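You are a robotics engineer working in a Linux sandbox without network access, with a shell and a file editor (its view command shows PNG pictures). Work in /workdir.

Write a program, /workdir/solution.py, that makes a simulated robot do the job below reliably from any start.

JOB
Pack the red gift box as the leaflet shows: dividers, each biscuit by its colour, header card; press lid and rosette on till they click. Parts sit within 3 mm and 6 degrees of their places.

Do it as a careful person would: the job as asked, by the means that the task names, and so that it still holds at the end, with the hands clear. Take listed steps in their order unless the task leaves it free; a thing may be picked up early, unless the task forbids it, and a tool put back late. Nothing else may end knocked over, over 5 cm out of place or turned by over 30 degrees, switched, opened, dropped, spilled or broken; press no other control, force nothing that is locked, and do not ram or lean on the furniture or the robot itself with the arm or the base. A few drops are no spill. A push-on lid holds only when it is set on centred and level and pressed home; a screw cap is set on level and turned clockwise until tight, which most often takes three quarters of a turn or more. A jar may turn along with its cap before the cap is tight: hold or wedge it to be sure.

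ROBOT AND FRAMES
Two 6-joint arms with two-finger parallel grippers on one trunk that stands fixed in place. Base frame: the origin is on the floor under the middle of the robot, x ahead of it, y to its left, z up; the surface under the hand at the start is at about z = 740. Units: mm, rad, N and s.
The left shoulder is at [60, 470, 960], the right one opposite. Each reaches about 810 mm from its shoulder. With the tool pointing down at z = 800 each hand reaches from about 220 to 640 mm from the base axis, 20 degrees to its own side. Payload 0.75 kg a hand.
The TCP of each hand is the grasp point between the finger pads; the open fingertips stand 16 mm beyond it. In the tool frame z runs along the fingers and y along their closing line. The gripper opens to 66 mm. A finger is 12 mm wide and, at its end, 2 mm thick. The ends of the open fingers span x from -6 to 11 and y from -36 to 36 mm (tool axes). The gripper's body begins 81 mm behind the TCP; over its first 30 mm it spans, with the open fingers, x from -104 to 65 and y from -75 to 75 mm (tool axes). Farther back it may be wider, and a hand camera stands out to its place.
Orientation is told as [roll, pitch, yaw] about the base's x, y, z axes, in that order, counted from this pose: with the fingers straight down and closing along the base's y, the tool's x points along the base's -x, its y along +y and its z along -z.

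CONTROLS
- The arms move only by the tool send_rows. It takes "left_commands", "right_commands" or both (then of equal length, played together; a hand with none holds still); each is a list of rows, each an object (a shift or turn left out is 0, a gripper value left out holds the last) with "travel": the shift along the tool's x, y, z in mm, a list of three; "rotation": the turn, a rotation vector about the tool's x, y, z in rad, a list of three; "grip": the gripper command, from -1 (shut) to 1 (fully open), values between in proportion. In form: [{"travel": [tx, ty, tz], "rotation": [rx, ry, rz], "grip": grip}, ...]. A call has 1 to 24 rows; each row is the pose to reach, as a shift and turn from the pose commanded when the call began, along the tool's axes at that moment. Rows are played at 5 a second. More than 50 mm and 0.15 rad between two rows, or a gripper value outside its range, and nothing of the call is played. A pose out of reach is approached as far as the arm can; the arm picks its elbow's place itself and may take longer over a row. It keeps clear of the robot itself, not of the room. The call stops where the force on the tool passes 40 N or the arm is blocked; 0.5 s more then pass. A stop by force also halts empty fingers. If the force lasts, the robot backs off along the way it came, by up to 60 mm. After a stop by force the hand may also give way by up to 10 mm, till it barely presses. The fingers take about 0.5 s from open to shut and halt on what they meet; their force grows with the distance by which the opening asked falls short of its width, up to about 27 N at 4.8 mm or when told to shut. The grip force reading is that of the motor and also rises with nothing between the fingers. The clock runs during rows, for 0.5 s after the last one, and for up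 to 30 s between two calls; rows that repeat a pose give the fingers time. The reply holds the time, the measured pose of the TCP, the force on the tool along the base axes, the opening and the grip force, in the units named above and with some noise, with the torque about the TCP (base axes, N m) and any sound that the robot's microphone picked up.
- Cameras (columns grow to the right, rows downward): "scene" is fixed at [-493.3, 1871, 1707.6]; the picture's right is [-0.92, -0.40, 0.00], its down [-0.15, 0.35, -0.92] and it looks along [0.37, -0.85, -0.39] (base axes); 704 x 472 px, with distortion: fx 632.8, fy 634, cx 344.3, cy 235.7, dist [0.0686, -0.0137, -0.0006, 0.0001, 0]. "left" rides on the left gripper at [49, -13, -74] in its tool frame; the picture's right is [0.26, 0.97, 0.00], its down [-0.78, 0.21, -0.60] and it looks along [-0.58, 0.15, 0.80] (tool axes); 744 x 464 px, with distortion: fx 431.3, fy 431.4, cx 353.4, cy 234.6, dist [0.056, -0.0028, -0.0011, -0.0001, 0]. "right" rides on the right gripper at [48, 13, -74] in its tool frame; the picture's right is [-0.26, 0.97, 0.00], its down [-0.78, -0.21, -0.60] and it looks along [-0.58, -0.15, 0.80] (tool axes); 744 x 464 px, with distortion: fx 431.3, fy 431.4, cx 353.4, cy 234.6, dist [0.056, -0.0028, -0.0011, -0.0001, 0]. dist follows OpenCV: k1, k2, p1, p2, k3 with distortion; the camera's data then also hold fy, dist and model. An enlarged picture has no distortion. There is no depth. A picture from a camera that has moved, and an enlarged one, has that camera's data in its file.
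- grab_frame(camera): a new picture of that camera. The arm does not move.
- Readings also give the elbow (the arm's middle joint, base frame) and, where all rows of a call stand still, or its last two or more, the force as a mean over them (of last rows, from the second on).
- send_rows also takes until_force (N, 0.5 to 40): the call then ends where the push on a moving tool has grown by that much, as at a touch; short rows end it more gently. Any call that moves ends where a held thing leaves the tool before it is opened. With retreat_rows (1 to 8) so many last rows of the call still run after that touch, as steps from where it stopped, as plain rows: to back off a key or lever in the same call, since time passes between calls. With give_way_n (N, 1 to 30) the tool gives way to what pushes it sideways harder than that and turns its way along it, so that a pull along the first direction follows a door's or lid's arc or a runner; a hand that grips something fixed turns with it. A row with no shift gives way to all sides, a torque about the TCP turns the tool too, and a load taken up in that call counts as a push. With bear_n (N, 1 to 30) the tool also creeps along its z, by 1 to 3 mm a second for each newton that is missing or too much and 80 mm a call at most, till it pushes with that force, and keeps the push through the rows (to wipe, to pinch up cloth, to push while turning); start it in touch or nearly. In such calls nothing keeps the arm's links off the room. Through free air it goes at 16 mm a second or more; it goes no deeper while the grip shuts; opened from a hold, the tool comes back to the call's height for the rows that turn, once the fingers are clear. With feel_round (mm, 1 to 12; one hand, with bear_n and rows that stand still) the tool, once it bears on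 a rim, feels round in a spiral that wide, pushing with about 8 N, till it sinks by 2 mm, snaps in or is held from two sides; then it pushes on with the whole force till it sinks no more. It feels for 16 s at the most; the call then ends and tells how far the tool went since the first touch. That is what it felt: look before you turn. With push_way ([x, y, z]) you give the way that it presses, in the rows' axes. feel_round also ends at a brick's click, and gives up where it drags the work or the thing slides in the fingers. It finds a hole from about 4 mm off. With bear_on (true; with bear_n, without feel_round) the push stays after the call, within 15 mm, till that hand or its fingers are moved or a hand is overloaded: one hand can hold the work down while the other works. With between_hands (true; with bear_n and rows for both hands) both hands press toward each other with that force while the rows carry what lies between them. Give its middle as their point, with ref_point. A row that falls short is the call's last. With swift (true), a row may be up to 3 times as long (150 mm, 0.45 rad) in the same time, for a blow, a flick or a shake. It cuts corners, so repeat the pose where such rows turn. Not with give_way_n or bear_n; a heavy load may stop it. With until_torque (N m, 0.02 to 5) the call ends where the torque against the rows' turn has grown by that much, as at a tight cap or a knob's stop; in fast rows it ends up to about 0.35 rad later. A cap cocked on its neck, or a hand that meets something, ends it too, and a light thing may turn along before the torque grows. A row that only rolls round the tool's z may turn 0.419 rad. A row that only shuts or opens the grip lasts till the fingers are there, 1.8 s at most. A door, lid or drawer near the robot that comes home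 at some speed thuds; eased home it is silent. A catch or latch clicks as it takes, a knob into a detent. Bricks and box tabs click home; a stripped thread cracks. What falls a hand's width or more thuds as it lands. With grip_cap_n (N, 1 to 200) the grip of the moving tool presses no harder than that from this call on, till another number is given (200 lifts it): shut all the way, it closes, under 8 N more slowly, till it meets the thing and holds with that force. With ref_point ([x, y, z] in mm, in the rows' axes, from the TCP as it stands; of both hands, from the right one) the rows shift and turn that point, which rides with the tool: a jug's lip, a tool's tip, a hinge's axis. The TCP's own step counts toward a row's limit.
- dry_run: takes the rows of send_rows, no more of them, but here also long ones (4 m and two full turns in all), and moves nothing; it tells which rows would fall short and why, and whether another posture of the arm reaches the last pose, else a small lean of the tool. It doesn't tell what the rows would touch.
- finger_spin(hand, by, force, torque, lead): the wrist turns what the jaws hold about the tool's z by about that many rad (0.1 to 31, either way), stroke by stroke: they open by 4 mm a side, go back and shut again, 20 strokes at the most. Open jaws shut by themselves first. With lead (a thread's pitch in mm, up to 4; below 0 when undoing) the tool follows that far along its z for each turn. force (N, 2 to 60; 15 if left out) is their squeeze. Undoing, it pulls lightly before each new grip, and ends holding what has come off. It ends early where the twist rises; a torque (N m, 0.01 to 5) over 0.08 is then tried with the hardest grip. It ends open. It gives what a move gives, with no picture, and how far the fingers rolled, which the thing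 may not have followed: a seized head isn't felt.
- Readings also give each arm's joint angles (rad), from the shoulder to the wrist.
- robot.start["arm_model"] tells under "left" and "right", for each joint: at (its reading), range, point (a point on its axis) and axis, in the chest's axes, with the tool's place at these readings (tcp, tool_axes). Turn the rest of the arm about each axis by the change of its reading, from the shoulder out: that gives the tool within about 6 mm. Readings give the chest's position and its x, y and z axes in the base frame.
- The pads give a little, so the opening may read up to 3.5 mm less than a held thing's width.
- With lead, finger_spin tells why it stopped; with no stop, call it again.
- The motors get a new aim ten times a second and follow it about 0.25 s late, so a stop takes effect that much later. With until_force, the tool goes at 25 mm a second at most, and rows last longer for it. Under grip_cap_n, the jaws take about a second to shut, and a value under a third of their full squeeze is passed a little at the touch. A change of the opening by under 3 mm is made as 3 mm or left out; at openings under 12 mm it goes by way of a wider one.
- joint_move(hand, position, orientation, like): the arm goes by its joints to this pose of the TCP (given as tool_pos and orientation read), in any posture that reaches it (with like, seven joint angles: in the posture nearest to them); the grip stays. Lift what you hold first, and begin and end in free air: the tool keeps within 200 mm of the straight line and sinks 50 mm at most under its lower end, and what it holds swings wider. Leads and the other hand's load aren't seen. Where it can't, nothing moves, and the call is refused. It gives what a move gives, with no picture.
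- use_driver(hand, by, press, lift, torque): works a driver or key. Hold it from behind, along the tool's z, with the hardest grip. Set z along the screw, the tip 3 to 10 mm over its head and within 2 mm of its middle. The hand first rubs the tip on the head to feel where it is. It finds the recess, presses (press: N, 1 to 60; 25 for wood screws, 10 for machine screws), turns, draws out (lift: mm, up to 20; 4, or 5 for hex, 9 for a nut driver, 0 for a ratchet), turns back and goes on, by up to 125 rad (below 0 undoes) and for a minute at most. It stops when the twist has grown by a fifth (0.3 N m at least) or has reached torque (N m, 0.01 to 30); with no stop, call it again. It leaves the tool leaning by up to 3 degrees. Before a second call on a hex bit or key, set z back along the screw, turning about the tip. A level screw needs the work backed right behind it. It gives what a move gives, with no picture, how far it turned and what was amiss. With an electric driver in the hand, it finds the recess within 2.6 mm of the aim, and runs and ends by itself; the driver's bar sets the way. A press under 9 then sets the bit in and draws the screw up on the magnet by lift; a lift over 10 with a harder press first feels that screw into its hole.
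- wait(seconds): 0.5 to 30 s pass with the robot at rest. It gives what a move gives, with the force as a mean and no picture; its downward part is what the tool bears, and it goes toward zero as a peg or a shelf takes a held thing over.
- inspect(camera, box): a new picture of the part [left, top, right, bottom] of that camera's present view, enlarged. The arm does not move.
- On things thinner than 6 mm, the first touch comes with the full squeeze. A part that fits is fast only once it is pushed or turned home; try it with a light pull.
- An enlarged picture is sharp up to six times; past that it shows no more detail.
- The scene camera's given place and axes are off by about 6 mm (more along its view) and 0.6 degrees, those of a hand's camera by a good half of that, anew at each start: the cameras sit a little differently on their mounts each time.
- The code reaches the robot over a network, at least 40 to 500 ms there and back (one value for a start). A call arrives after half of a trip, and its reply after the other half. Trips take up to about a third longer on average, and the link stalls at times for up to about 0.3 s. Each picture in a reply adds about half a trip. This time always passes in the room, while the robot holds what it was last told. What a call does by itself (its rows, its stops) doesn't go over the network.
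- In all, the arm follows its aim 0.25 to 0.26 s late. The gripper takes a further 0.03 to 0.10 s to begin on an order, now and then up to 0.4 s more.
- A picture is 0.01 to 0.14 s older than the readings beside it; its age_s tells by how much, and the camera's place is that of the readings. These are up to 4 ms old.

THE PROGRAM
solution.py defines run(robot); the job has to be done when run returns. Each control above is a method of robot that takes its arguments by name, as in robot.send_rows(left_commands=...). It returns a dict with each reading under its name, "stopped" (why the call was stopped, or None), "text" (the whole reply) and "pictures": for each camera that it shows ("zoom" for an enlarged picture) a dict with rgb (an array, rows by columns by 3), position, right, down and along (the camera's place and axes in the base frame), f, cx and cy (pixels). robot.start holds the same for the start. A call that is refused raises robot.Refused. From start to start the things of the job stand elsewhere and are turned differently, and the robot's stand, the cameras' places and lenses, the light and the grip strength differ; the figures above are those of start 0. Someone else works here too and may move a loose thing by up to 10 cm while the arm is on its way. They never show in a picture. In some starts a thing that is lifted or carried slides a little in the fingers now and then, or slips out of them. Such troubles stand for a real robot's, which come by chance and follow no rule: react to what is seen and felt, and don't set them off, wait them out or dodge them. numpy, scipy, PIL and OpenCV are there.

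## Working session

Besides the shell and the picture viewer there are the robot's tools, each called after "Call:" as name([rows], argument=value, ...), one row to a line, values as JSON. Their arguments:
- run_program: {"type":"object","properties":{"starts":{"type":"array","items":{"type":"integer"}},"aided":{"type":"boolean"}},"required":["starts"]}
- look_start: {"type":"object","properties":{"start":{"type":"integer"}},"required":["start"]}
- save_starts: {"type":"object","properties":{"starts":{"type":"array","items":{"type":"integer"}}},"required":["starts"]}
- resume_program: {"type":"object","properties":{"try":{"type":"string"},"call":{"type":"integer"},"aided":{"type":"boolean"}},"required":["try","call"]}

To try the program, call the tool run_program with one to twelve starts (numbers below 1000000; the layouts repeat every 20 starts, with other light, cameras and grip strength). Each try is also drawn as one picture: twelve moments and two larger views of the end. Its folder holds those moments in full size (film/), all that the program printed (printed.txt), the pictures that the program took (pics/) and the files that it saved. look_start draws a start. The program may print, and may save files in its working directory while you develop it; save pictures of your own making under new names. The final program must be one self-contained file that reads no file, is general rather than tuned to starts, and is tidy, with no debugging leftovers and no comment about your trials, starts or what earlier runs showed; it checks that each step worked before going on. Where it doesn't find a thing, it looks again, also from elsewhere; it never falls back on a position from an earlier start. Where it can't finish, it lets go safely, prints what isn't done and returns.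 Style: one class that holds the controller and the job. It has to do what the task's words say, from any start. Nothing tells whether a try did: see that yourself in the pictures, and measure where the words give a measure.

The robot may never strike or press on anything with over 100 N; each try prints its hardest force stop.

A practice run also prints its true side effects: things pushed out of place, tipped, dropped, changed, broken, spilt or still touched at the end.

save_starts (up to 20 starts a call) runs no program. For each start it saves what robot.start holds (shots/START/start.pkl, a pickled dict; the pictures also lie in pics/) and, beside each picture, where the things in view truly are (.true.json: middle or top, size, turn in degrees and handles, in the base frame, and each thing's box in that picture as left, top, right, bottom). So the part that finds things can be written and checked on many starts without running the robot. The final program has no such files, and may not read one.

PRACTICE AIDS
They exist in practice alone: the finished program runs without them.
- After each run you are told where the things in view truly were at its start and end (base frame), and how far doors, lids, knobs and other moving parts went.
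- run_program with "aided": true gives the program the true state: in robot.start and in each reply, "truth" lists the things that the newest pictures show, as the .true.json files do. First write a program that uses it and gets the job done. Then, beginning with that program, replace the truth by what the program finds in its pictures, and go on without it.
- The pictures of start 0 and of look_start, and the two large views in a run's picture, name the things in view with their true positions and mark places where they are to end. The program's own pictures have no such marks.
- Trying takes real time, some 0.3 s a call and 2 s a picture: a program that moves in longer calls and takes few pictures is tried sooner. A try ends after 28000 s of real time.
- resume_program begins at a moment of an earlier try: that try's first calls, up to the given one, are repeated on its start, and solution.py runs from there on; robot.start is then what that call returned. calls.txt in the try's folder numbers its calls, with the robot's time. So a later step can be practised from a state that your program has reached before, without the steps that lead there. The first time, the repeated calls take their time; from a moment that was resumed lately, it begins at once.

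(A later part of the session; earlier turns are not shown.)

```bash
cd /workdir && cat src/arm.py src/job2.py src/job4.py src/job5.py
```

```text
# ---------------------------------------------------------------- the arms

JOINTS = [0, 1, 3, 4, 5, 6]
WRIST_REACH = 603.0
SPARE = 0.07
FRICTION = np.array([0.003, 0.0195, 0.0075, 0.003, 0.004, 0.004])
STICKING = np.array([0.3, 0.6, 0.3, 0.0, 0.0, 0.0])
SAG = np.array([-4.8e-5, -2.0e-5])


def read_pose(reply, name):
    axes = Rotation.from_euler("xyz", reply[name + "_orientation"]).as_matrix() @ DOWN
    return pose(reply[name + "_tool_pos"], axes)


def make_arm(start, name, first):
    """An arm's links and its state; its calibration begins at this index of the belief."""
    model = start["arm_model"][name]
    _, shoulder, _, elbow, _, wrist, _ = np.array(model["point"])
    chest = pose(start["chest position"], Rotation.from_matrix(np.transpose(start["chest axes"])).as_matrix())
    upper, outward = elbow - shoulder, unit((wrist - shoulder) * (1, 1, 0))
    lens = make_view(start["pictures"][name])
    return Record(name=name, side=np.sign(shoulder[1]), base=chest @ pose(shoulder), upper=np.linalg.norm(upper),
                  fore=np.linalg.norm(wrist - elbow), hand=np.linalg.norm(model["tcp"] - wrist),
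                  bend=np.arctan2(upper @ outward, upper[2]) - model["at"][1], limits=np.array(model["range"])[JOINTS],
                  offsets=slice(first, first + 6), shift=slice(first + 6, first + 9),
                  mounting=slice(first + 9, first + 15), flex=slice(first + 15, first + 21),
                  mount=inverse(read_pose(start, name)) @ lens.read, lens=lens,
                  lead=np.array([FRICTION, -FRICTION]), aim=None, joints=None, gap=None, load=None, held=None,
                  stopped=True, parked=False, balance=np.ones(3))


def forward(arm, joints):
    """The tool's pose as it is read at these joint angles."""
    upper, fore = joints[1] + arm.bend, joints[1] + joints[2]
    waist = about(Z, joints[0])
    axes = waist @ about(Y, fore) @ about(Z, joints[3]) @ about(Y, joints[4]) @ about(Z, joints[5])
    wrist = waist @ (arm.upper * np.array([np.sin(upper), 0, np.cos(upper)])
                     + arm.fore * np.array([np.sin(fore), 0, np.cos(fore)]))
    return arm.base @ pose(wrist + arm.hand * axes[:, 2], axes)


def backward(arm, tool, reach=np.inf):
    """The joint angles at which this pose is read, or None beyond the reach."""
    local = inverse(arm.base) @ tool
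    wrist = local[:3, 3] - arm.hand * local[:3, 2]
    span = np.linalg.norm(wrist)
    if not 150 < span <= reach:
        return None
    waist, polar = np.arctan2(wrist[1], wrist[0]), np.arccos(wrist[2] / span)
    upper = polar - np.arccos(min(1.0, (arm.upper ** 2 + span ** 2 - arm.fore ** 2) / (2 * arm.upper * span)))
    fore = polar + np.arccos(min(1.0, (arm.fore ** 2 + span ** 2 - arm.upper ** 2) / (2 * arm.fore * span)))
    rest = (about(Z, waist) @ about(Y, fore)).T @ local[:3, :3]
    return np.array([waist, upper - arm.bend, fore - upper + arm.bend, np.arctan2(rest[1, 2], rest[0, 2]),
                     np.arccos(np.clip(rest[2, 2], -1, 1)), np.arctan2(rest[2, 1], -rest[2, 0])])


def jacobian(arm, joints):
    """Shift and turn of the tool, in base axes, for each joint."""
    tool = forward(arm, joints)
    return np.column_stack([difference(forward(arm, joints + step), tool) / 1e-5 for step in 1e-5 * np.eye(6)])


def sag(arm, joints):
    """How far the command stands from a joint that rests in the middle of its friction."""
    tool = forward(arm, joints)
    radius = np.linalg.norm((tool[:3, 3] - 120 * tool[:3, 2] - arm.base[:3, 3])[:2])
    levers = np.array([radius, radius - arm.upper * np.sin(joints[1] + arm.bend)])
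    return np.r_[0, SAG * levers, 0, 0, 0]


# ---------------------------------------------------------------- room for the hands

def wire(*corners, spacing=14.0):
    """Points along the lines that join these corners."""
    corners = np.array(corners, float)
    return np.vstack([np.linspace(a, b, int(np.linalg.norm(b - a) / spacing) + 2)[:-1]
                      for a, b in zip(corners, corners[1:])] + [corners[-1:]])


def hand_points(gap):
    """Points on the fingers, the rail, the housing and the camera, in the tool's frame."""
    half = gap / 2
    side = np.vstack([wire((-1, half + 2, 16), (-7, half + 9, 0), (-29, half + 27, -48), spacing=3.0),
                      wire((9, half + 2, 16), (12, half + 9, 0), (17, half + 18, -20), (28, half + 27, -45), spacing=3.0),
                      wire((-1, half, 16), (-29, half + 3, -48)), wire((9, half, 16), (28, half + 3, -45)),
                      wire((-25, 0, -68), (-25, 77, -68), (25, 77, -68), (25, 0, -68)),
                      wire((-25, 0, -104), (-25, 77, -104), (25, 77, -104), (25, 0, -104), spacing=25.0),
                      wire((-85, 23, -85), (-108, 23, -97), (-106, 23, -135), spacing=25.0),
                      [(52, 8, -62), (52, 23, -62), (66, 8, -76), (66, 23, -76), (28, 28, -200), (-28, 28, -200)]])
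    return np.vstack([side, side * (1, -1, 1)])


def arm_points(arm, joints):
    """A few points on the hand and the forearm."""
    tool = forward(arm, joints)
    polar = joints[1] + arm.bend
    elbow = carry(arm.base, about(Z, joints[0]) @ (arm.upper * np.array([np.sin(polar), 0, np.cos(polar)])))
    hand = carry(tool, [(0, 30, 10), (0, -30, 10), (0, 45, -40), (0, -45, -40), (0, 65, -85), (0, -65, -85),
                        (0, 0, -85), (45, 0, -75), (-45, 0, -110), (-90, 0, -110), (0, 0, -145)])
    return np.vstack([hand, wire(tool[:3, 3] - arm.hand * tool[:3, 2], elbow, spacing=50.0)])


def block(frame, half, middle=(0, 0, 0)):
    return inverse(frame @ pose(middle)), np.array(half, float)


def clearance(points, blocks):
    """Least distance of the points from the blocks; below zero inside one."""
    least = np.inf
    for into, half in blocks:
        beyond = np.abs(carry(into, points)) - half
        least = min(least, np.min(np.linalg.norm(np.maximum(beyond, 0), axis=1) + np.minimum(beyond.max(1), 0)))
    return least


def crossed(eye, points, blocks, reach):
    """Whether the lines of sight to the points pass through a block, up to reach mm behind the points."""
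    hit = np.zeros(len(points), bool)
    for into, half in blocks:
        start = carry(into, eye)
        way = carry(into, points) - start + 1e-6
        near, far = np.sort([(-half - start) / way, (half - start) / way], 0)
        hit |= np.maximum(near.max(1), 0) < np.minimum(far.min(1), 1 + reach / np.linalg.norm(way, axis=1))
    return hit

    # ------------------------------------------------------------ finding the parts

    def where(self, thing, state=None):
        """A thing's pose. That of a held one is kept relative to the fingertips, that of a packed one to the box."""
        state = self.state if state is None else state
        change = twist(state[THING_STATE]) if thing is self.focus else np.eye(4)
        if thing.arm:
            return self.tool(thing.arm, state=state) @ TIPS @ change @ thing.pose
        return (self.box(state) if thing.packed else np.eye(4)) @ thing.pose @ change

    def attend(self, thing, spread):
        """Takes a thing's pose into the belief, with this doubt about it."""
        self.focus = thing
        self.doubt[THING_STATE] = self.doubt[:, THING_STATE] = 0
        self.doubt[THING_STATE, THING_STATE] = np.diag(np.square(spread))

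    def attend_held(self, thing, share=1.0):
        """Attends to a part that hangs freely in the fingers: they centre it, and lay a flat one into their plane."""
        normal = thing.pose[:3, 0]
        align = turn(np.cross(normal, Y) * np.sign(normal[1]) * (thing.kind in FLAT))
        thing.pose = pose(thing.pose[:3, 3] * (1, 0, 1), align @ thing.pose[:3, :3])
        self.attend(thing, np.multiply(thing.kind.gripped, (share, 1, share, 1, share, 1)))

    def outline(self, thing):
        """A thing's outline, without what walls and dividers hide and without yellow before yellow."""
        frame, walls = self.where(thing), self.walls()
        dividers = [block(self.where(other), np.add(other.kind.half, 2.0)) for other in self.things
                    if other is not thing and other.kind in DIVIDERS]

        def visible(eye):
            edges = thing.kind.outline(thing, eye)
            rays = carry(frame, eye), carry(frame, np.vstack([edge.points for edge in edges]))
            hidden = crossed(*rays, walls, -3.0) | crossed(*rays, dividers, 200.0 if thing.kind in DIVIDERS else -3.0)
            for edge, part in zip(edges, np.split(hidden, np.cumsum([len(edge.points) for edge in edges]))):
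                thin(edge, ~part)
            return edges
        return visible

    def sight(self, thing, views, reaches, guesses=()):
        """Corrects the belief by the outlines of a thing, the box and its fittings. Tells whether the thing was seen.

        The guesses are changes of the thing's pose that are tried where it is not seen as expected.
        """
        shown = [thing] + [other for other in self.things if other is not thing and other.packed and other.kind is not BISCUIT]

        def layout(state):
            frames = [self.where(other, state) for other in shown] + [self.box(state)]
            cameras = [inverse(self.camera(view, state)) for view in views]
            return [(view, outline, into @ frame) for outline, frame in zip(outlines, frames) for view, into in zip(views, cameras)]

        for guess in (np.zeros(6), *guesses):
            self.state[THING_STATE] = guess
            outlines = [self.outline(other) for other in shown] + [box_outline]
            result = fit(layout, self.state, self.doubt, reaches)
            hits, expected = result.hits[:len(views)].sum(0), result.expected[:len(views)].sum(0)
            if hits[0] >= max(15, 0.45 * expected[0]) and np.all(hits >= 0.35 * expected - 1.5) and result.strain < 70:
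                self.adopt(result)
                return True
        self.state[THING_STATE] = 0
        return False

    def overlook(self, arm, place, swing=0.0):
        """A picture from high over a place on the table, or None."""
        tool = self.vantage(arm, np.r_[place[:2], TABLE + 20], 340, self.bearing(arm, place) + swing, 0.3)
        if tool is None or self.route(arm, self.joints_for(arm, tool)) is None:
            return None
        self.go(arm, tool)
        view = self.snap(arm)
        self.sight_box(view, (5, 2.5, 1))
        return view

    def spot(self, kind, views, area):
        """Things of a kind that lie loose in an area: on the table, but neither in the box nor on the leaflet."""
        taken = [block(self.box(), (*BOX.half, 100)), block(self.leaflet, (150, LEAFLET.half_width, 300), (140, 0, 0))]
        return [Record(kind=kind, colour=colour, pose=pose((*frame[:2, 3], TABLE + kind.rest), frame[:3, :3]),
                       arm=None, lodged=False, packed=False)
                for frame, colour in kind.spot(views, area, kind)
                if clearance(frame[:3, 3][None], taken) > 8 and frame[0, 3] > self.box()[0, 3] - WORKPLACE[0]]

    def note(self, views, area):
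        """Notes the loose parts that these pictures show, in place of what was known to lie there."""
        views, found = [view for view in views if view is not None], []
        wanted = [kind for kind in KINDS if any(step.kind is kind and step.thing is None for step in self.steps)]
        kept = [thing for thing in self.things if thing.packed or thing.arm]
        loose = [thing for thing in self.things if not (thing.packed or thing.arm)]
        for thing in [*(thing for kind in wanted if views for thing in self.spot(kind, views, area)), *loose]:
            if clearance(thing.pose[None, :3, 3], [block(other.pose, other.kind.half) for other in found]) > 12:
                found.append(thing)
        self.things, self.focus = kept + found, None

    def survey(self):
        """Looks over the whole table, each time from other sides."""
        swing, views, depth = (0.0, 0.35, -0.35, 0.7, -0.7)[self.surveys % 5], [], self.box()[0, 3]
        self.surveys += 1
        for arm in self.arms:
            self.park(self.other(arm))
            self.set_opening(arm, FULL_OPENING, grip_cap_n=200)
            for x, y, inward in SURVEY:
                views.append(self.overlook(arm, (depth + x, arm.side * y), swing - arm.side * inward))
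        self.note(views, ((depth, 0), WORKPLACE))

    def candidates(self, step):
        return [thing for thing in self.things if thing.kind is step.kind and thing.colour == step.colour
                and not any(thing is other.thing for other in self.steps)]

    def all_found(self):
        return all(len(self.candidates(step)) >= sum(other.kind is step.kind and other.colour == step.colour for other in self.steps)
                   for step in self.steps)

    def lose(self, thing):
        """Forgets a thing that is not where it was believed to be; it will be looked for round there."""
        self.things, self.focus = [other for other in self.things if other is not thing], None
        self.lost.append(thing.pose[:2, 3])

    def search(self):
        while self.lost:
            place = self.lost.pop()
            arm = self.left if place[1] > 0 else self.right
            self.set_opening(arm, FULL_OPENING, grip_cap_n=200)
            self.note([self.overlook(arm, place, swing) for swing in (0.7, 0.0, -0.7)], (place, (220, 220)))

    # ------------------------------------------------------------ the job

    def stopovers(self, kind):
        """Poses at which a part can go from one hand to the other: in the air for a divider, else on a bare spot."""
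        if kind in FLAT:
            return [self.box() @ meeting for meeting in MEETINGS if kind in DIVIDERS]
        for arm in self.arms:
            self.set_opening(arm, FULL_OPENING, grip_cap_n=200)
        depth = self.box()[0, 3] - 125
        views = [self.overlook(arm, (depth, arm.side * 70)) for arm in self.arms]
        spots = bare_spots([view for view in views if view], ((depth + 30, 0), (130, 220)), kind.half[0] + 9)
        blocks = self.obstacles()[1:]
        return [pose((*spot[:2], TABLE + kind.half[2])) for spot in spots
                if clearance(spot[None], blocks) > kind.half[0] + 15 and clearance(spot[None] + 70 * Z, blocks) > 40]

    def easiest(self, things, target, extra=0.0):
        plan = cheapest(self.plan(thing, self.where(thing), target, self.arms) for thing in things)
        if plan:
            plan.cost += extra
        return plan

    def relay(self, things, stopover, place):
        """A plan by which one hand brings a part to the stopover, so that the other can take it to the place; or None."""
        first = self.easiest(things, stopover)
        if first is None:
            return None
        source = self.box() @ first.place
        giver = self.joints_for(first.arm, source @ first.grasp @ inverse(TIPS)) if in_air(stopover) else None
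        second = self.plan(first.thing, source, self.box() @ place, [self.other(first.arm)], giver)
        if second is None:
            return None
        if in_air(stopover):
            first.meeting, first.place, first.cost = first.place, place, first.cost - first.thing.kind.offer[0][1]
        first.cost = max(first.cost, second.cost) + RELAY
        return first

    def choose(self, step):
        """The easiest plan that takes a loose part to the step's place, or on its way there; or None."""
        things = self.candidates(step)
        things = [thing for thing in things if thing.packed and np.linalg.norm((thing.pose - step.place)[:3, 3]) < 24] or things
        plan = cheapest(self.easiest(things, self.box() @ (leaned(step.place, lean) if lean else step.place), lean and 2 + 10 * lean)
                        for lean in (0.0, *(CARD_LEANS if step.kind is CARD else ())))
        if things and (plan is None or plan.cost > EASY + (step.kind is not SHORT) * RELAY):
            relays = filter(None, (self.relay(things, stopover, step.place) for stopover in self.stopovers(step.kind)))
            plan = cheapest([plan, *itertools.islice(relays, 9)])
        return plan

    def deliver(self, plan):
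        """Sets the held part at the plan's place."""
        if plan.meeting is not None:
            self.hand_over(plan)
        kind = plan.thing.kind
        setting = self.insert if kind in FLAT else self.lower if kind is BISCUIT else self.press_on
        (setting if self.in_box(self.box() @ plan.place) else self.set_down)(plan.arm, plan.place)

    def attempt(self, action, *arguments):
        """Tells whether the action went well."""
        try:
            action(*arguments)
            return True
        except (RuntimeError, self.robot.Refused) as trouble:
            print(f"Trouble: {trouble}")
            return False

    def carry_out(self, plan):
        """Tells whether the part got to the plan's place. One that cannot be set there is put back, unless it is flat."""
        thing = plan.thing
        if self.attempt(self.pick, plan) and self.attempt(self.deliver, plan):
            return True
        for tries in range(1, 5):
            self.failures.append(plan)
            self.withdraw(plan.arm, 20.0)
            if not (thing.arm and self.attempt(self.check_grip, thing.arm)):
                return False
            if tries > 2 and thing.kind not in FLAT:
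                self.set_down(thing.arm, inverse(self.box()) @ plan.source)
                return False
            if self.attempt(self.deliver, plan):
                return True
        if thing.arm:
            raise RuntimeError(f"the {thing.kind.name} could not be set down")
        return False

    def accomplish(self, step):
        for _ in range(10):
            self.search()
            plan = self.choose(step)
            if plan is None:
                self.survey()
            elif self.carry_out(plan) and np.linalg.norm((plan.place - step.place)[:3, 3]) < 15:
                step.thing = plan.thing
                return
        raise RuntimeError(f"no {step.kind.name} could be brought to its place")

    def pack(self):
        self.prepare()
        while self.surveys < 3 and not self.all_found():
            self.survey()
        biscuits = [step for step in self.steps if step.kind is BISCUIT]
        for step in self.steps:
            self.accomplish(step)
            if step is biscuits[-1]:
                for side in (1, -1):
                    self.attempt(self.centre_biscuits, [each for each in biscuits if side * each.place[1, 3] > 0])

    def let_go(self, arm):
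        """Lowers what the hand holds till it touches, and opens the fingers."""
        rows = [{"travel": (-depth * self.tool(arm)[2, :3]).tolist()} for depth in np.linspace(5, 120, 24)]
        self.send(arm, rows, until_force=4)
        arm.stopped = True
        self.release(arm, arm.held.kind.opening)
        self.withdraw(arm)

    def work(self):
        """Does the job as far as it can be done, and takes the hands clear."""
        self.attempt(self.pack)
        for arm in self.arms:
            if arm.held:
                self.attempt(self.let_go, arm)
            self.attempt(self.park, arm)
        undone = [" ".join(filter(None, (step.colour, step.kind.name))) for step in self.steps if step.thing is None]
        print("Not done: " + ", ".join(undone) if undone else "The box is packed.")


def run(robot):
    GiftBoxPacker(robot).work()
```

```bash
cd /workdir && cat src/job1.py
```

```text
# ---------------------------------------------------------------- the controller and the job

ARM_DOUBT = np.r_[0.015, 0.008, 0.01, 0.04, 0.04, 0.04, 8, 8, 4, 2.5, 2.5, 5, [0.005] * 3]
FLEX = np.r_[[0.7] * 3, [0.0025] * 3]
READING = np.r_[[0.25] * 3, [0.0007] * 3]
BOX_STATE, THING_STATE = slice(42, 45), slice(45, 51)
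TIPS = pose((4.0, 0.0, 16.0))
FULL_OPENING = 66.0
HOVER = 45.0
LIFTS = (30, 0), (30, 20), (60, 0), (60, 30), (100, 0), (100, 50), (60, 100), (150, 80), (120, 200), (200, 200)
SURVEY = (-145, 60, 0), (-165, 230, 0), (-100, 320, 0.6), (-165, 400, 0), (-85, 520, 0), (95, 470, 0), (75, 240, 0)
SLIPS = sorted((np.array([along, 0, out, 0, pitch, 0]) for along in (0, 14, -14, 28, -28) for out in (0, 8)
                for pitch in (0, 0.15, -0.15, 0.3, -0.3)), key=lambda slip: np.abs(slip) @ (1, 0, 2, 0, 90, 0))[1:]
PIVOTS = [np.array([0, 0, 0, 0, pitch, 0]) for pitch in (0.07, -0.07, 0.15, -0.15)]
CORNERS = np.array(list(itertools.product((1, -1), repeat=3)))
EASY, RELAY = 3.2, 1.0


def in_air(frame):
    return frame[2, 3] > TABLE + 90


def cheapest(plans):
    return min(filter(None, plans), key=lambda plan: plan.cost, default=None)


class GiftBoxPacker:
    """Packs the gift box. Poses are true ones in the base frame, unless they are called read."""

    def __init__(self, robot):
        self.robot = robot
        self.left, self.right = self.arms = make_arm(robot.start, "left", 0), make_arm(robot.start, "right", 21)
        self.state = np.zeros(51)
        self.doubt = np.diag(np.r_[ARM_DOUBT, FLEX, ARM_DOUBT, FLEX, 25, 25, 0.08, np.ones(6)] ** 2)
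        self.box_guess = self.leaflet = self.focus = None
        self.steps, self.things, self.album, self.failures, self.lost = leaflet_steps(), [], [], [], []
        self.surveys = self.clicks = 0
        self.take(robot.start)

    # ------------------------------------------------------------ readings and belief

    def take(self, reply):
        """Notes a reply's readings. What was known of an arm's flex fades as the arm moves on."""
        for arm in self.arms:
            joints = backward(arm, read_pose(reply, arm.name))
            moved = 0.0 if arm.joints is None else np.sum(np.abs(joints - arm.joints))
            if moved > 0.004:
                kept = np.exp(-moved)
                self.state[arm.flex] *= kept
                self.doubt[arm.flex] *= kept
                self.doubt[:, arm.flex] *= kept
                self.doubt[arm.flex, arm.flex] += np.diag((1 - kept ** 2) * FLEX ** 2 + READING ** 2)
            arm.joints, arm.gap, arm.load = joints, reply[arm.name + "_finger_gap"], reply[arm.name + "_ft_force"][2]
        sounds = reply.get("text", "").partition("heard:")[2]
        self.clicks += "snap" in sounds or "click" in sounds
        return reply

    def other(self, arm):
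        return self.left if arm is self.right else self.right

    def tool(self, arm, joints=None, state=None):
        joints = arm.joints if joints is None else joints
        state = self.state if state is None else state
        return shifted(forward(arm, joints + state[arm.offsets]), state[arm.shift]) @ twist(state[arm.flex])

    def mount(self, arm, state=None):
        return arm.mount @ twist((self.state if state is None else state)[arm.mounting])

    def box(self, state=None):
        x, y, yaw = (self.state if state is None else state)[BOX_STATE]
        return self.box_guess @ pose((x, y, 0), about(Z, yaw))

    def joints_for(self, arm, tool, spare=0.0):
        """The readings at which the tool truly has this pose, spare rad or more within the joints' limits; or None."""
        read = shifted(tool @ inverse(twist(self.state[arm.flex])), -self.state[arm.shift])
        joints = backward(arm, read, WRIST_REACH - 100 * spare)
        if joints is None:
            return None
        joints = joints - self.state[arm.offsets]
        within = np.all(np.abs(joints - arm.limits.mean(1)) < np.ptp(arm.limits, axis=1) / 2 - 0.01 - spare)
        return joints if within and joints[4] > 0.12 + spare and abs(joints[3]) < 2.1 - spare else None

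    # ------------------------------------------------------------ moving

    def synchronise(self, arm):
        """Makes the commanded pose known, by commanding one outright. For free air only."""
        aim = forward(arm, arm.joints + sag(arm, arm.joints))
        angles = Rotation.from_matrix(aim[:3, :3] @ DOWN).as_euler("xyz")
        self.take(self.robot.joint_move(hand=arm.name, position=aim[:3, 3].tolist(), orientation=angles.tolist()))
        arm.aim, arm.stopped = aim, False

    def send(self, arm, rows, **options):
        """Tells whether the rows all ran. Where they did not, the commanded pose is known only roughly."""
        reply = self.take(self.robot.send_rows(**{arm.name + "_commands": rows}, **options))
        halted = reply["stopped"] or "out of reach" in reply["text"]
        if halted:
            arm.aim, arm.stopped = forward(arm, arm.joints + sag(arm, arm.joints)), True
        return not halted

    def play(self, arm, commands):
        """Sends joint commands as rows. Tells whether they all ran."""
        aims = [arm.aim]
        for aim in (forward(arm, command) for command in commands):
            last, step = aims[-1], difference(aim, aims[-1])
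            count = int(max(np.linalg.norm(step[:3]) / 48, np.linalg.norm(step[3:]) / 0.14)) + 1
            aims += [blend(last, aim, (i + 1) / count) for i in range(count)]
        for first in range(1, len(aims), 24):
            batch = aims[first:first + 24]
            steps = [inverse(arm.aim) @ aim for aim in batch]
            rows = [{"travel": step[:3, 3].tolist(), "rotation": turn_vector(step).tolist()} for step in steps]
            if not self.send(arm, rows):
                return False
            arm.aim = batch[-1]
        return True

    def follow(self, arm, waypoints, pace=30.0, free=True):
        """Moves through joint angles, pace mm a row. Each command leads its joint by the joint's friction."""
        path = [arm.joints]
        for goal in waypoints:
            change = jacobian(arm, (path[-1] + goal) / 2) @ (goal - path[-1])
            count = max(1.1 * np.linalg.norm(change[:3]) / pace, 1.15 * np.linalg.norm(change[3:]) / 0.11,
                        np.max(np.abs(goal - path[-1])) / 0.11)
            path += list(np.linspace(path[-1], goal, int(count) + 2)[1:])
        path.insert(-1, 0.2 * path[-2] + 0.8 * path[-1]) if len(path) > 2 else None
        commands, way, since = [], np.zeros(6), path[0].copy()
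        for before, joints in zip(path, path[1:]):
            now = np.where(np.abs(joints - before) > 1e-4, np.sign(joints - before), way)
            since, way = np.where(now != way, before, since), now
            run = np.abs(joints - since)
            lead = np.where(way > 0, *arm.lead) * np.where(run < 5e-4, 0, 0.8 + 0.2 * np.minimum(run / 0.01, 1))
            commands.append(joints + sag(arm, joints) + lead)
        goal = path[-1]
        if not self.play(arm, commands + [commands[-1]] * 2 + [goal + sag(arm, goal) + arm.lead.mean(0)]):
            return False
        if free:
            change = np.clip(0.3 * (goal - arm.joints), -0.002, 0.002) * (run > 0.002)
            arm.lead += change * np.array([way > 0, way < 0])
        return True

    def slide(self, arm, goal, pace=15.0, free=True, rocking=(0, 0, 0)):
        """Moves the tool along a straight line. On the way the wrist may rock the fingertips to and fro by a shift."""
        start = self.tool(arm)
        count = int(np.linalg.norm(difference(goal, start) * (1, 1, 1, 150, 150, 150)) / pace) + 1
        tools = [blend(start, goal, (i + 1) / count) for i in range(count)]
        if np.any(rocking):
            wrist, swing = pose(-arm.hand * Z), np.cross(Z, rocking @ goal[:3, :3]) / arm.hand
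            tools = [tool @ wrist @ pose(axes=turn((-1) ** i * swing)) @ inverse(wrist)
                     for i, tool in enumerate(tools + [goal] * 2) for _ in range(2)] + [goal]
        path = [self.joints_for(arm, tool) for tool in tools]
        if path[-1] is None:
            raise RuntimeError(f"the {arm.name} arm cannot reach along its way")
        return self.follow(arm, [joints for joints in path if joints is not None], 15.0 if np.any(rocking) else 1.2 * pace, free)

    def settle(self, arm, goal, side=0.5, height=1.5, yaw=0.004, tilt=0.015, free=True):
        """Corrects the tool's pose till it is within these bounds. Joints that stick are spared, or else pushed harder."""
        bounds, lag = np.array([side, side, height, tilt, tilt, yaw]), np.zeros(6)
        for _ in range(7):
            error = difference(goal, self.tool(arm)) / bounds
            if np.max(np.abs(error)) < 1:
                return True
            slopes = jacobian(arm, arm.joints) / bounds[:, None]
            for used in ([0, 3, 4, 5], [0, 1, 3, 4, 5], [0, 1, 2, 3, 4, 5]):
                step, part = np.zeros(6), slopes[:, used]
                step[used] = np.linalg.solve(part.T @ part + np.eye(len(used)) / 0.04 ** 2, part.T @ error)
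                if np.max(np.abs(error - slopes @ step)) < 0.6:
                    break
            aim = arm.joints + step + STICKING * np.clip(lag, -0.006, 0.006) * (lag * step > 0)
            if not self.follow(arm, [aim], 10.0, free):
                return False
            lag = (aim - arm.joints) * (step != 0)
        return np.max(np.abs(difference(goal, self.tool(arm)) / bounds)) < 2

    def withdraw(self, arm, height=HOVER):
        """Takes the hand straight up, also from a touch after which its commanded pose is not known."""
        if not arm.stopped:
            goal = shifted(self.tool(arm), height * Z)
            if self.joints_for(arm, goal) is not None and self.slide(arm, goal, 10.0, free=False):
                return
        rows = [{"travel": (rise * self.tool(arm)[2, :3]).tolist()} for rise in np.linspace(0, height + 8, 7)[1:]]
        self.send(arm, rows)
        self.synchronise(arm)

    def set_opening(self, arm, gap, **options):
        rows = [{"grip": float(np.clip(2 * gap / FULL_OPENING - 1, -1, 1))}]
        if not self.send(arm, rows, **options):
            self.send(arm, rows, **options)

    # ------------------------------------------------------------ keeping clear

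    def walls(self):
        """Blocks round the box's walls and its pocket for the card."""
        box, (half_x, half_y), wall, height = self.box(), BOX.half, BOX.wall / 2, BOX.height
        return [*(block(box, (wall, half_y, height), (side * (half_x - wall), 0, 0)) for side in (1, -1)),
                *(block(box, (half_x, wall, height), (0, side * (half_y - wall), 0)) for side in (1, -1)),
                block(box, (9, 41, BOX.pocket_top), (half_x + 9, 0, 0))]

    def obstacles(self, without=None):
        """Blocks round the table and all that is known to stand on it."""
        blocks = [block(pose(), (2000, 2000, 100), (0, 0, TABLE - 100))]
        blocks += [block(arm.base, (75, 75, 100), (0, 0, -50)) for arm in self.arms]
        blocks.append(block(self.left.base, (215, 620, 30), (-80, -470, -155)))
        if self.box_guess is not None:
            blocks += self.walls()
            if self.leaflet is None:
                blocks.append(block(self.box() @ pose((105, 0, 0), about(Y, LEAFLET.lean)), (60, 340, 200), (60, 0, 150)))
            else:
                blocks.append(block(self.leaflet, (60, LEAFLET.half_width + 8, 200), (57, 0, 150)))
        for thing in self.things:
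            if thing is not without:
                frame, half = self.where(thing), thing.kind.half
                blocks += [block(frame, (*half[:2], 4), (0, 0, -4)), block(frame, (9, 9, KNOB))] if thing.kind is LID \
                    else [block(frame, half)]
        return blocks

    def body(self, arm):
        """Points on the hand and on what it holds, in the tool's frame."""
        if arm.held is None:
            return hand_points(arm.gap)
        x, y, z = arm.held.kind.half
        rim = [wire((x, y, level), (x, -y, level), (-x, -y, level), (-x, y, level), (x, y, level)) for level in (z, -z)]
        return np.vstack([hand_points(arm.gap), carry(TIPS @ arm.held.pose, np.vstack(rim))])

    def apart(self, arm, joints, body, others=None):
        """How much room the other arm leaves at these joint angles, where it is or at the others."""
        other = self.other(arm)
        theirs = arm_points(other, other.joints if others is None else others)
        return min(cdist(arm_points(arm, joints), theirs).min() - 70,
                   cdist(carry(self.tool(arm, joints), body), theirs).min() - 35)

    def room(self, arm, joints, body, blocks):
        return min(self.apart(arm, joints, body), clearance(carry(self.tool(arm, joints), body), blocks))

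    def route(self, arm, goal):
        """Joint angles to pass on the way to the goal, so that the hand keeps clear; or None."""
        body, blocks = self.body(arm), [*self.obstacles(arm.held), block(pose(), (2000, 2000, 15), (0, 0, TABLE))]
        ends = [arm.joints, goal]
        rooms = [room - 0.3 * abs(room) - 2 for room in (self.room(arm, joints, body, blocks) for joints in ends)]
        places = [self.tool(arm, joints)[:3, 3] for joints in ends]

        @functools.cache
        def clear(first, second, margin):
            first, second = np.array(first), np.array(second)
            for joints in np.linspace(first, second, int(np.max(np.abs(second - first) * (1, 1, 1, .4, .4, .25)) / 0.03) + 2):
                place = self.tool(arm, joints)[:3, 3]
                needed = min(room + (margin - 10) / 75 * np.linalg.norm(place - end) for room, end in zip(rooms, places))
                if self.room(arm, joints, body, blocks) < min(margin, needed):
                    return False
            return True

        def lifted(joints):
            tool = self.tool(arm, joints)
            inward = unit((arm.base[:3, 3] - tool[:3, 3]) * (1, 1, 0))
            vias = (self.joints_for(arm, shifted(tool, rise * Z + back * inward), SPARE / 2) for rise, back in LIFTS)
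            return [(0, tuple(joints)), *((np.hypot(*lift), tuple(via)) for lift, via in zip(LIFTS, vias) if via is not None)]

        pairs = sorted(itertools.product(*map(lifted, ends)), key=lambda pair: pair[0][0] + pair[1][0])
        for margin, ((_, first), (_, last)) in itertools.product((25.0, 12.0), pairs):
            way = list(dict.fromkeys([tuple(arm.joints), first, last, tuple(goal)]))
            if all(clear(*leg, margin) for leg in zip(way, way[1:])):
                return np.array(way[1:] or way)
        return None

    def go(self, arm, tool):
        """Takes the tool to a pose through free air."""
        if arm.stopped:
            self.synchronise(arm)
        goal = self.joints_for(arm, tool)
        if goal is None:
            raise RuntimeError(f"the {arm.name} arm cannot reach its goal")
        way = self.route(arm, goal) if self.apart(arm, goal, self.body(arm)) > 10 else None
        if way is None:
            self.park(self.other(arm))
            way = self.route(arm, goal)
        if way is None:
            raise RuntimeError(f"the {arm.name} arm finds no clear way")
        arm.parked = False
        if not self.follow(arm, way, 25.0 if arm.held else 32.0):
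            raise RuntimeError(f"the {arm.name} arm met something on its way")

    def park(self, arm):
        if not arm.parked:
            arm.parked = True
            self.go(arm, pose((340, arm.side * 420, TABLE + 220), hand_axes(0.0)))
            arm.parked = True

    # ------------------------------------------------------------ looking

    def snap(self, arm, points=None):
        """A picture of the hand's camera; with points, enlarged on them."""
        height, width = arm.lens.rgb.shape[:2]
        frame = np.array([0, 0, width, height])
        if points is not None:
            pixels = project(arm.lens, carry(inverse(self.tool(arm) @ self.mount(arm)), points))
            low, high = (np.clip(bound, 0, frame[2:]) for bound in (pixels.min(0), pixels.max(0)))
            size = frame[2:] * np.clip(np.max((high - low + 30) / frame[2:]), 0.3, 1.0)
            corner = np.clip((low + high - size) / 2, 0, frame[2:] - size)
            frame = np.r_[corner, corner + size]
        reply = self.robot.inspect(camera=arm.name, box=[int(value) for value in frame])
        fingers = [carry(inverse(self.mount(arm)), (FINGER + arm.gap / 2 * Y) * (1, side, 1)) for side in (1, -1)]
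        view = make_view(reply["pictures"]["zoom"], arm.balance, fingers)
        view.arm, view.joints, view.gap = arm, arm.joints, arm.gap
        view.camera = self.tool(arm) @ self.mount(arm)
        return view

    def camera(self, view, state=None):
        return self.tool(view.arm, view.joints, state) @ self.mount(view.arm, state)

    def vantage(self, arm, target, distance, azimuth, slant, aside=0.45, alone=False):
        """A tool pose whose camera sees the target about this far away, towards this azimuth and this far off the vertical.

        The target appears aside of the fingers' direction by that angle. An arm that looks alone sends the other away.
        """
        body, blocks = self.body(arm), self.obstacles(arm.held)
        eye = self.mount(arm)[:3, 3]
        options = itertools.product((0, 0.25, -0.25, 0.5, -0.5, 0.9, -0.9, 1.4, -1.4), (0, 0.15, -0.15, 0.3, -0.3, 0.5, 0.7),
                                    (1, 1.15, 1.35, 1.6))
        for swing, lean, scale in sorted(options, key=lambda o: o[0] ** 2 + 4 * o[1] ** 2 + 3 * (o[2] - 1) ** 2):
            axes = hand_axes(azimuth + swing, slant + lean - aside)
            ahead = eye * (1, 0, 1) + scale * distance * np.array([-np.sin(aside), 0, np.cos(aside)])
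            tool = pose(target - axes @ ahead, axes)
            joints = self.joints_for(arm, tool, 1.5 * SPARE)
            sight_line = np.linspace(carry(tool, eye), target, 16)[:-5]
            if joints is not None and (alone or self.apart(arm, joints, body) > 30) \
                    and clearance(carry(tool, body), blocks) > 30 and clearance(sight_line, blocks) > 20:
                return tool
        return None

    def bearing(self, arm, place):
        offset = np.asarray(place)[:2] - arm.base[:2, 3]
        return np.arctan2(offset[1], offset[0])

    def loosen_box(self):
        """The box has some play between its blocks, so a touch may move it."""
        self.doubt[BOX_STATE, BOX_STATE] += np.diag(np.square((1.0, 1.0, 0.006)))

    def adopt(self, result):
        self.state, self.doubt = result.values, result.doubt
        thing, change = self.focus, twist(self.state[THING_STATE])
        if thing is not None:
            thing.pose = change @ thing.pose if thing.arm else thing.pose @ change
        self.state[THING_STATE] = 0

    # ------------------------------------------------------------ calibration

    def calibrate_camera(self, arm):
        """Finds the camera's place on the hand from the fingers, and its colour cast from the table."""
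        views = []
        for gap in (36.0, FULL_OPENING):
            self.set_opening(arm, gap)
            views.append(self.snap(arm))
        result = fit(lambda state: [(view, finger_outline(view.gap), inverse(self.mount(arm, state))) for view in views],
                     self.state, self.doubt, (12, 8, 5, 3, 1.5, 0.7))
        if result.hits[:, 0].min() < 45:
            return False
        self.adopt(result)
        self.doubt[arm.mounting, arm.mounting] += np.diag(np.r_[[0.15] * 3, [0.002] * 3] ** 2)
        arm.balance = arm.balance * white_balance(views[-1].rgb)
        return True

    def sight_box(self, view, reaches):
        """Corrects the belief by the box's outline in a picture. Tells whether it was seen."""
        result = fit(lambda state: [(view, box_outline, inverse(self.camera(view, state)) @ self.box(state))],
                     self.state, self.doubt, reaches)
        seen = result.hits[0, 0] > max(50, 0.45 * result.expected[0, 0]) and result.strain < 60
        if seen:
            self.adopt(result)
            view.camera = self.camera(view)
        return seen

    def find_box(self):
        """Looks where the first pictures show most red, then from place to place, till the box's outline fits."""
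        views = [make_view(picture) for picture in self.robot.start["pictures"].values()]
        for view in views:
            view.camera = view.read
        arm = self.right
        for place in (spot_box(views)[0][:2, 3], (450, -100), (450, 100), (450, -300), (600, 0), (300, 0)):
            for _ in range(2):
                tool = self.vantage(arm, np.r_[place, TABLE + 30], 340, 0.4, 0.5)
                if tool is None:
                    break
                self.go(arm, tool)
                view = self.snap(arm)
                self.box_guess, score = spot_box([view])
                if score > 0.45 and self.sight_box(view, (20, 12, 8, 4, 2, 1)):
                    return
                place, self.box_guess = self.box_guess[:2, 3], None
                if score < 0.1:
                    break
        raise RuntimeError("the box was not found")

    def calibrate_arm(self, arm):
        """Finds the errors of the arm's readings by looking at the box from several sides."""
        middle = carry(self.box(), (0, 0, 30))
        seen = 0
        for swing, slant, distance in ((0, 0.5, 320), (0.9, 0.4, 270), (-0.9, 0.4, 270), (-0.4, 0.9, 260), (0.4, 0.3, 220),
                                       (0.4, 0.8, 300), (-0.5, 0.5, 320), (0, 0.6, 260)):
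            tool = self.vantage(arm, middle, distance, self.bearing(arm, middle) - arm.side * swing, slant)
            if tool is not None:
                self.go(arm, tool)
                view = self.snap(arm)
                self.album.append(view)
                seen += self.sight_box(view, (25, 16, 10, 6, 3, 1.5, 1) if seen < 3 else (8, 4, 2, 1))
            if seen == 5:
                return
        if seen < 3:
            raise RuntimeError(f"the {arm.name} arm could not be calibrated")

    def prepare(self):
        for arm in self.arms:
            self.synchronise(arm)
        for arm in self.arms:
            self.park(arm)
            for yaw in (0.6, -0.6, 1.2, None):
                if self.calibrate_camera(arm):
                    break
                if yaw is None:
                    raise RuntimeError(f"the {arm.name} camera does not show its fingers")
                self.go(arm, pose((380, arm.side * 300, TABLE + 200), hand_axes(yaw, -0.2)))
        self.find_box()
        for arm in (self.right, self.left):
            self.calibrate_arm(arm)
            self.park(arm)
        for view in self.album:
            view.camera = self.camera(view)
        self.leaflet = spot_leaflet(self.album, self.box())
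```

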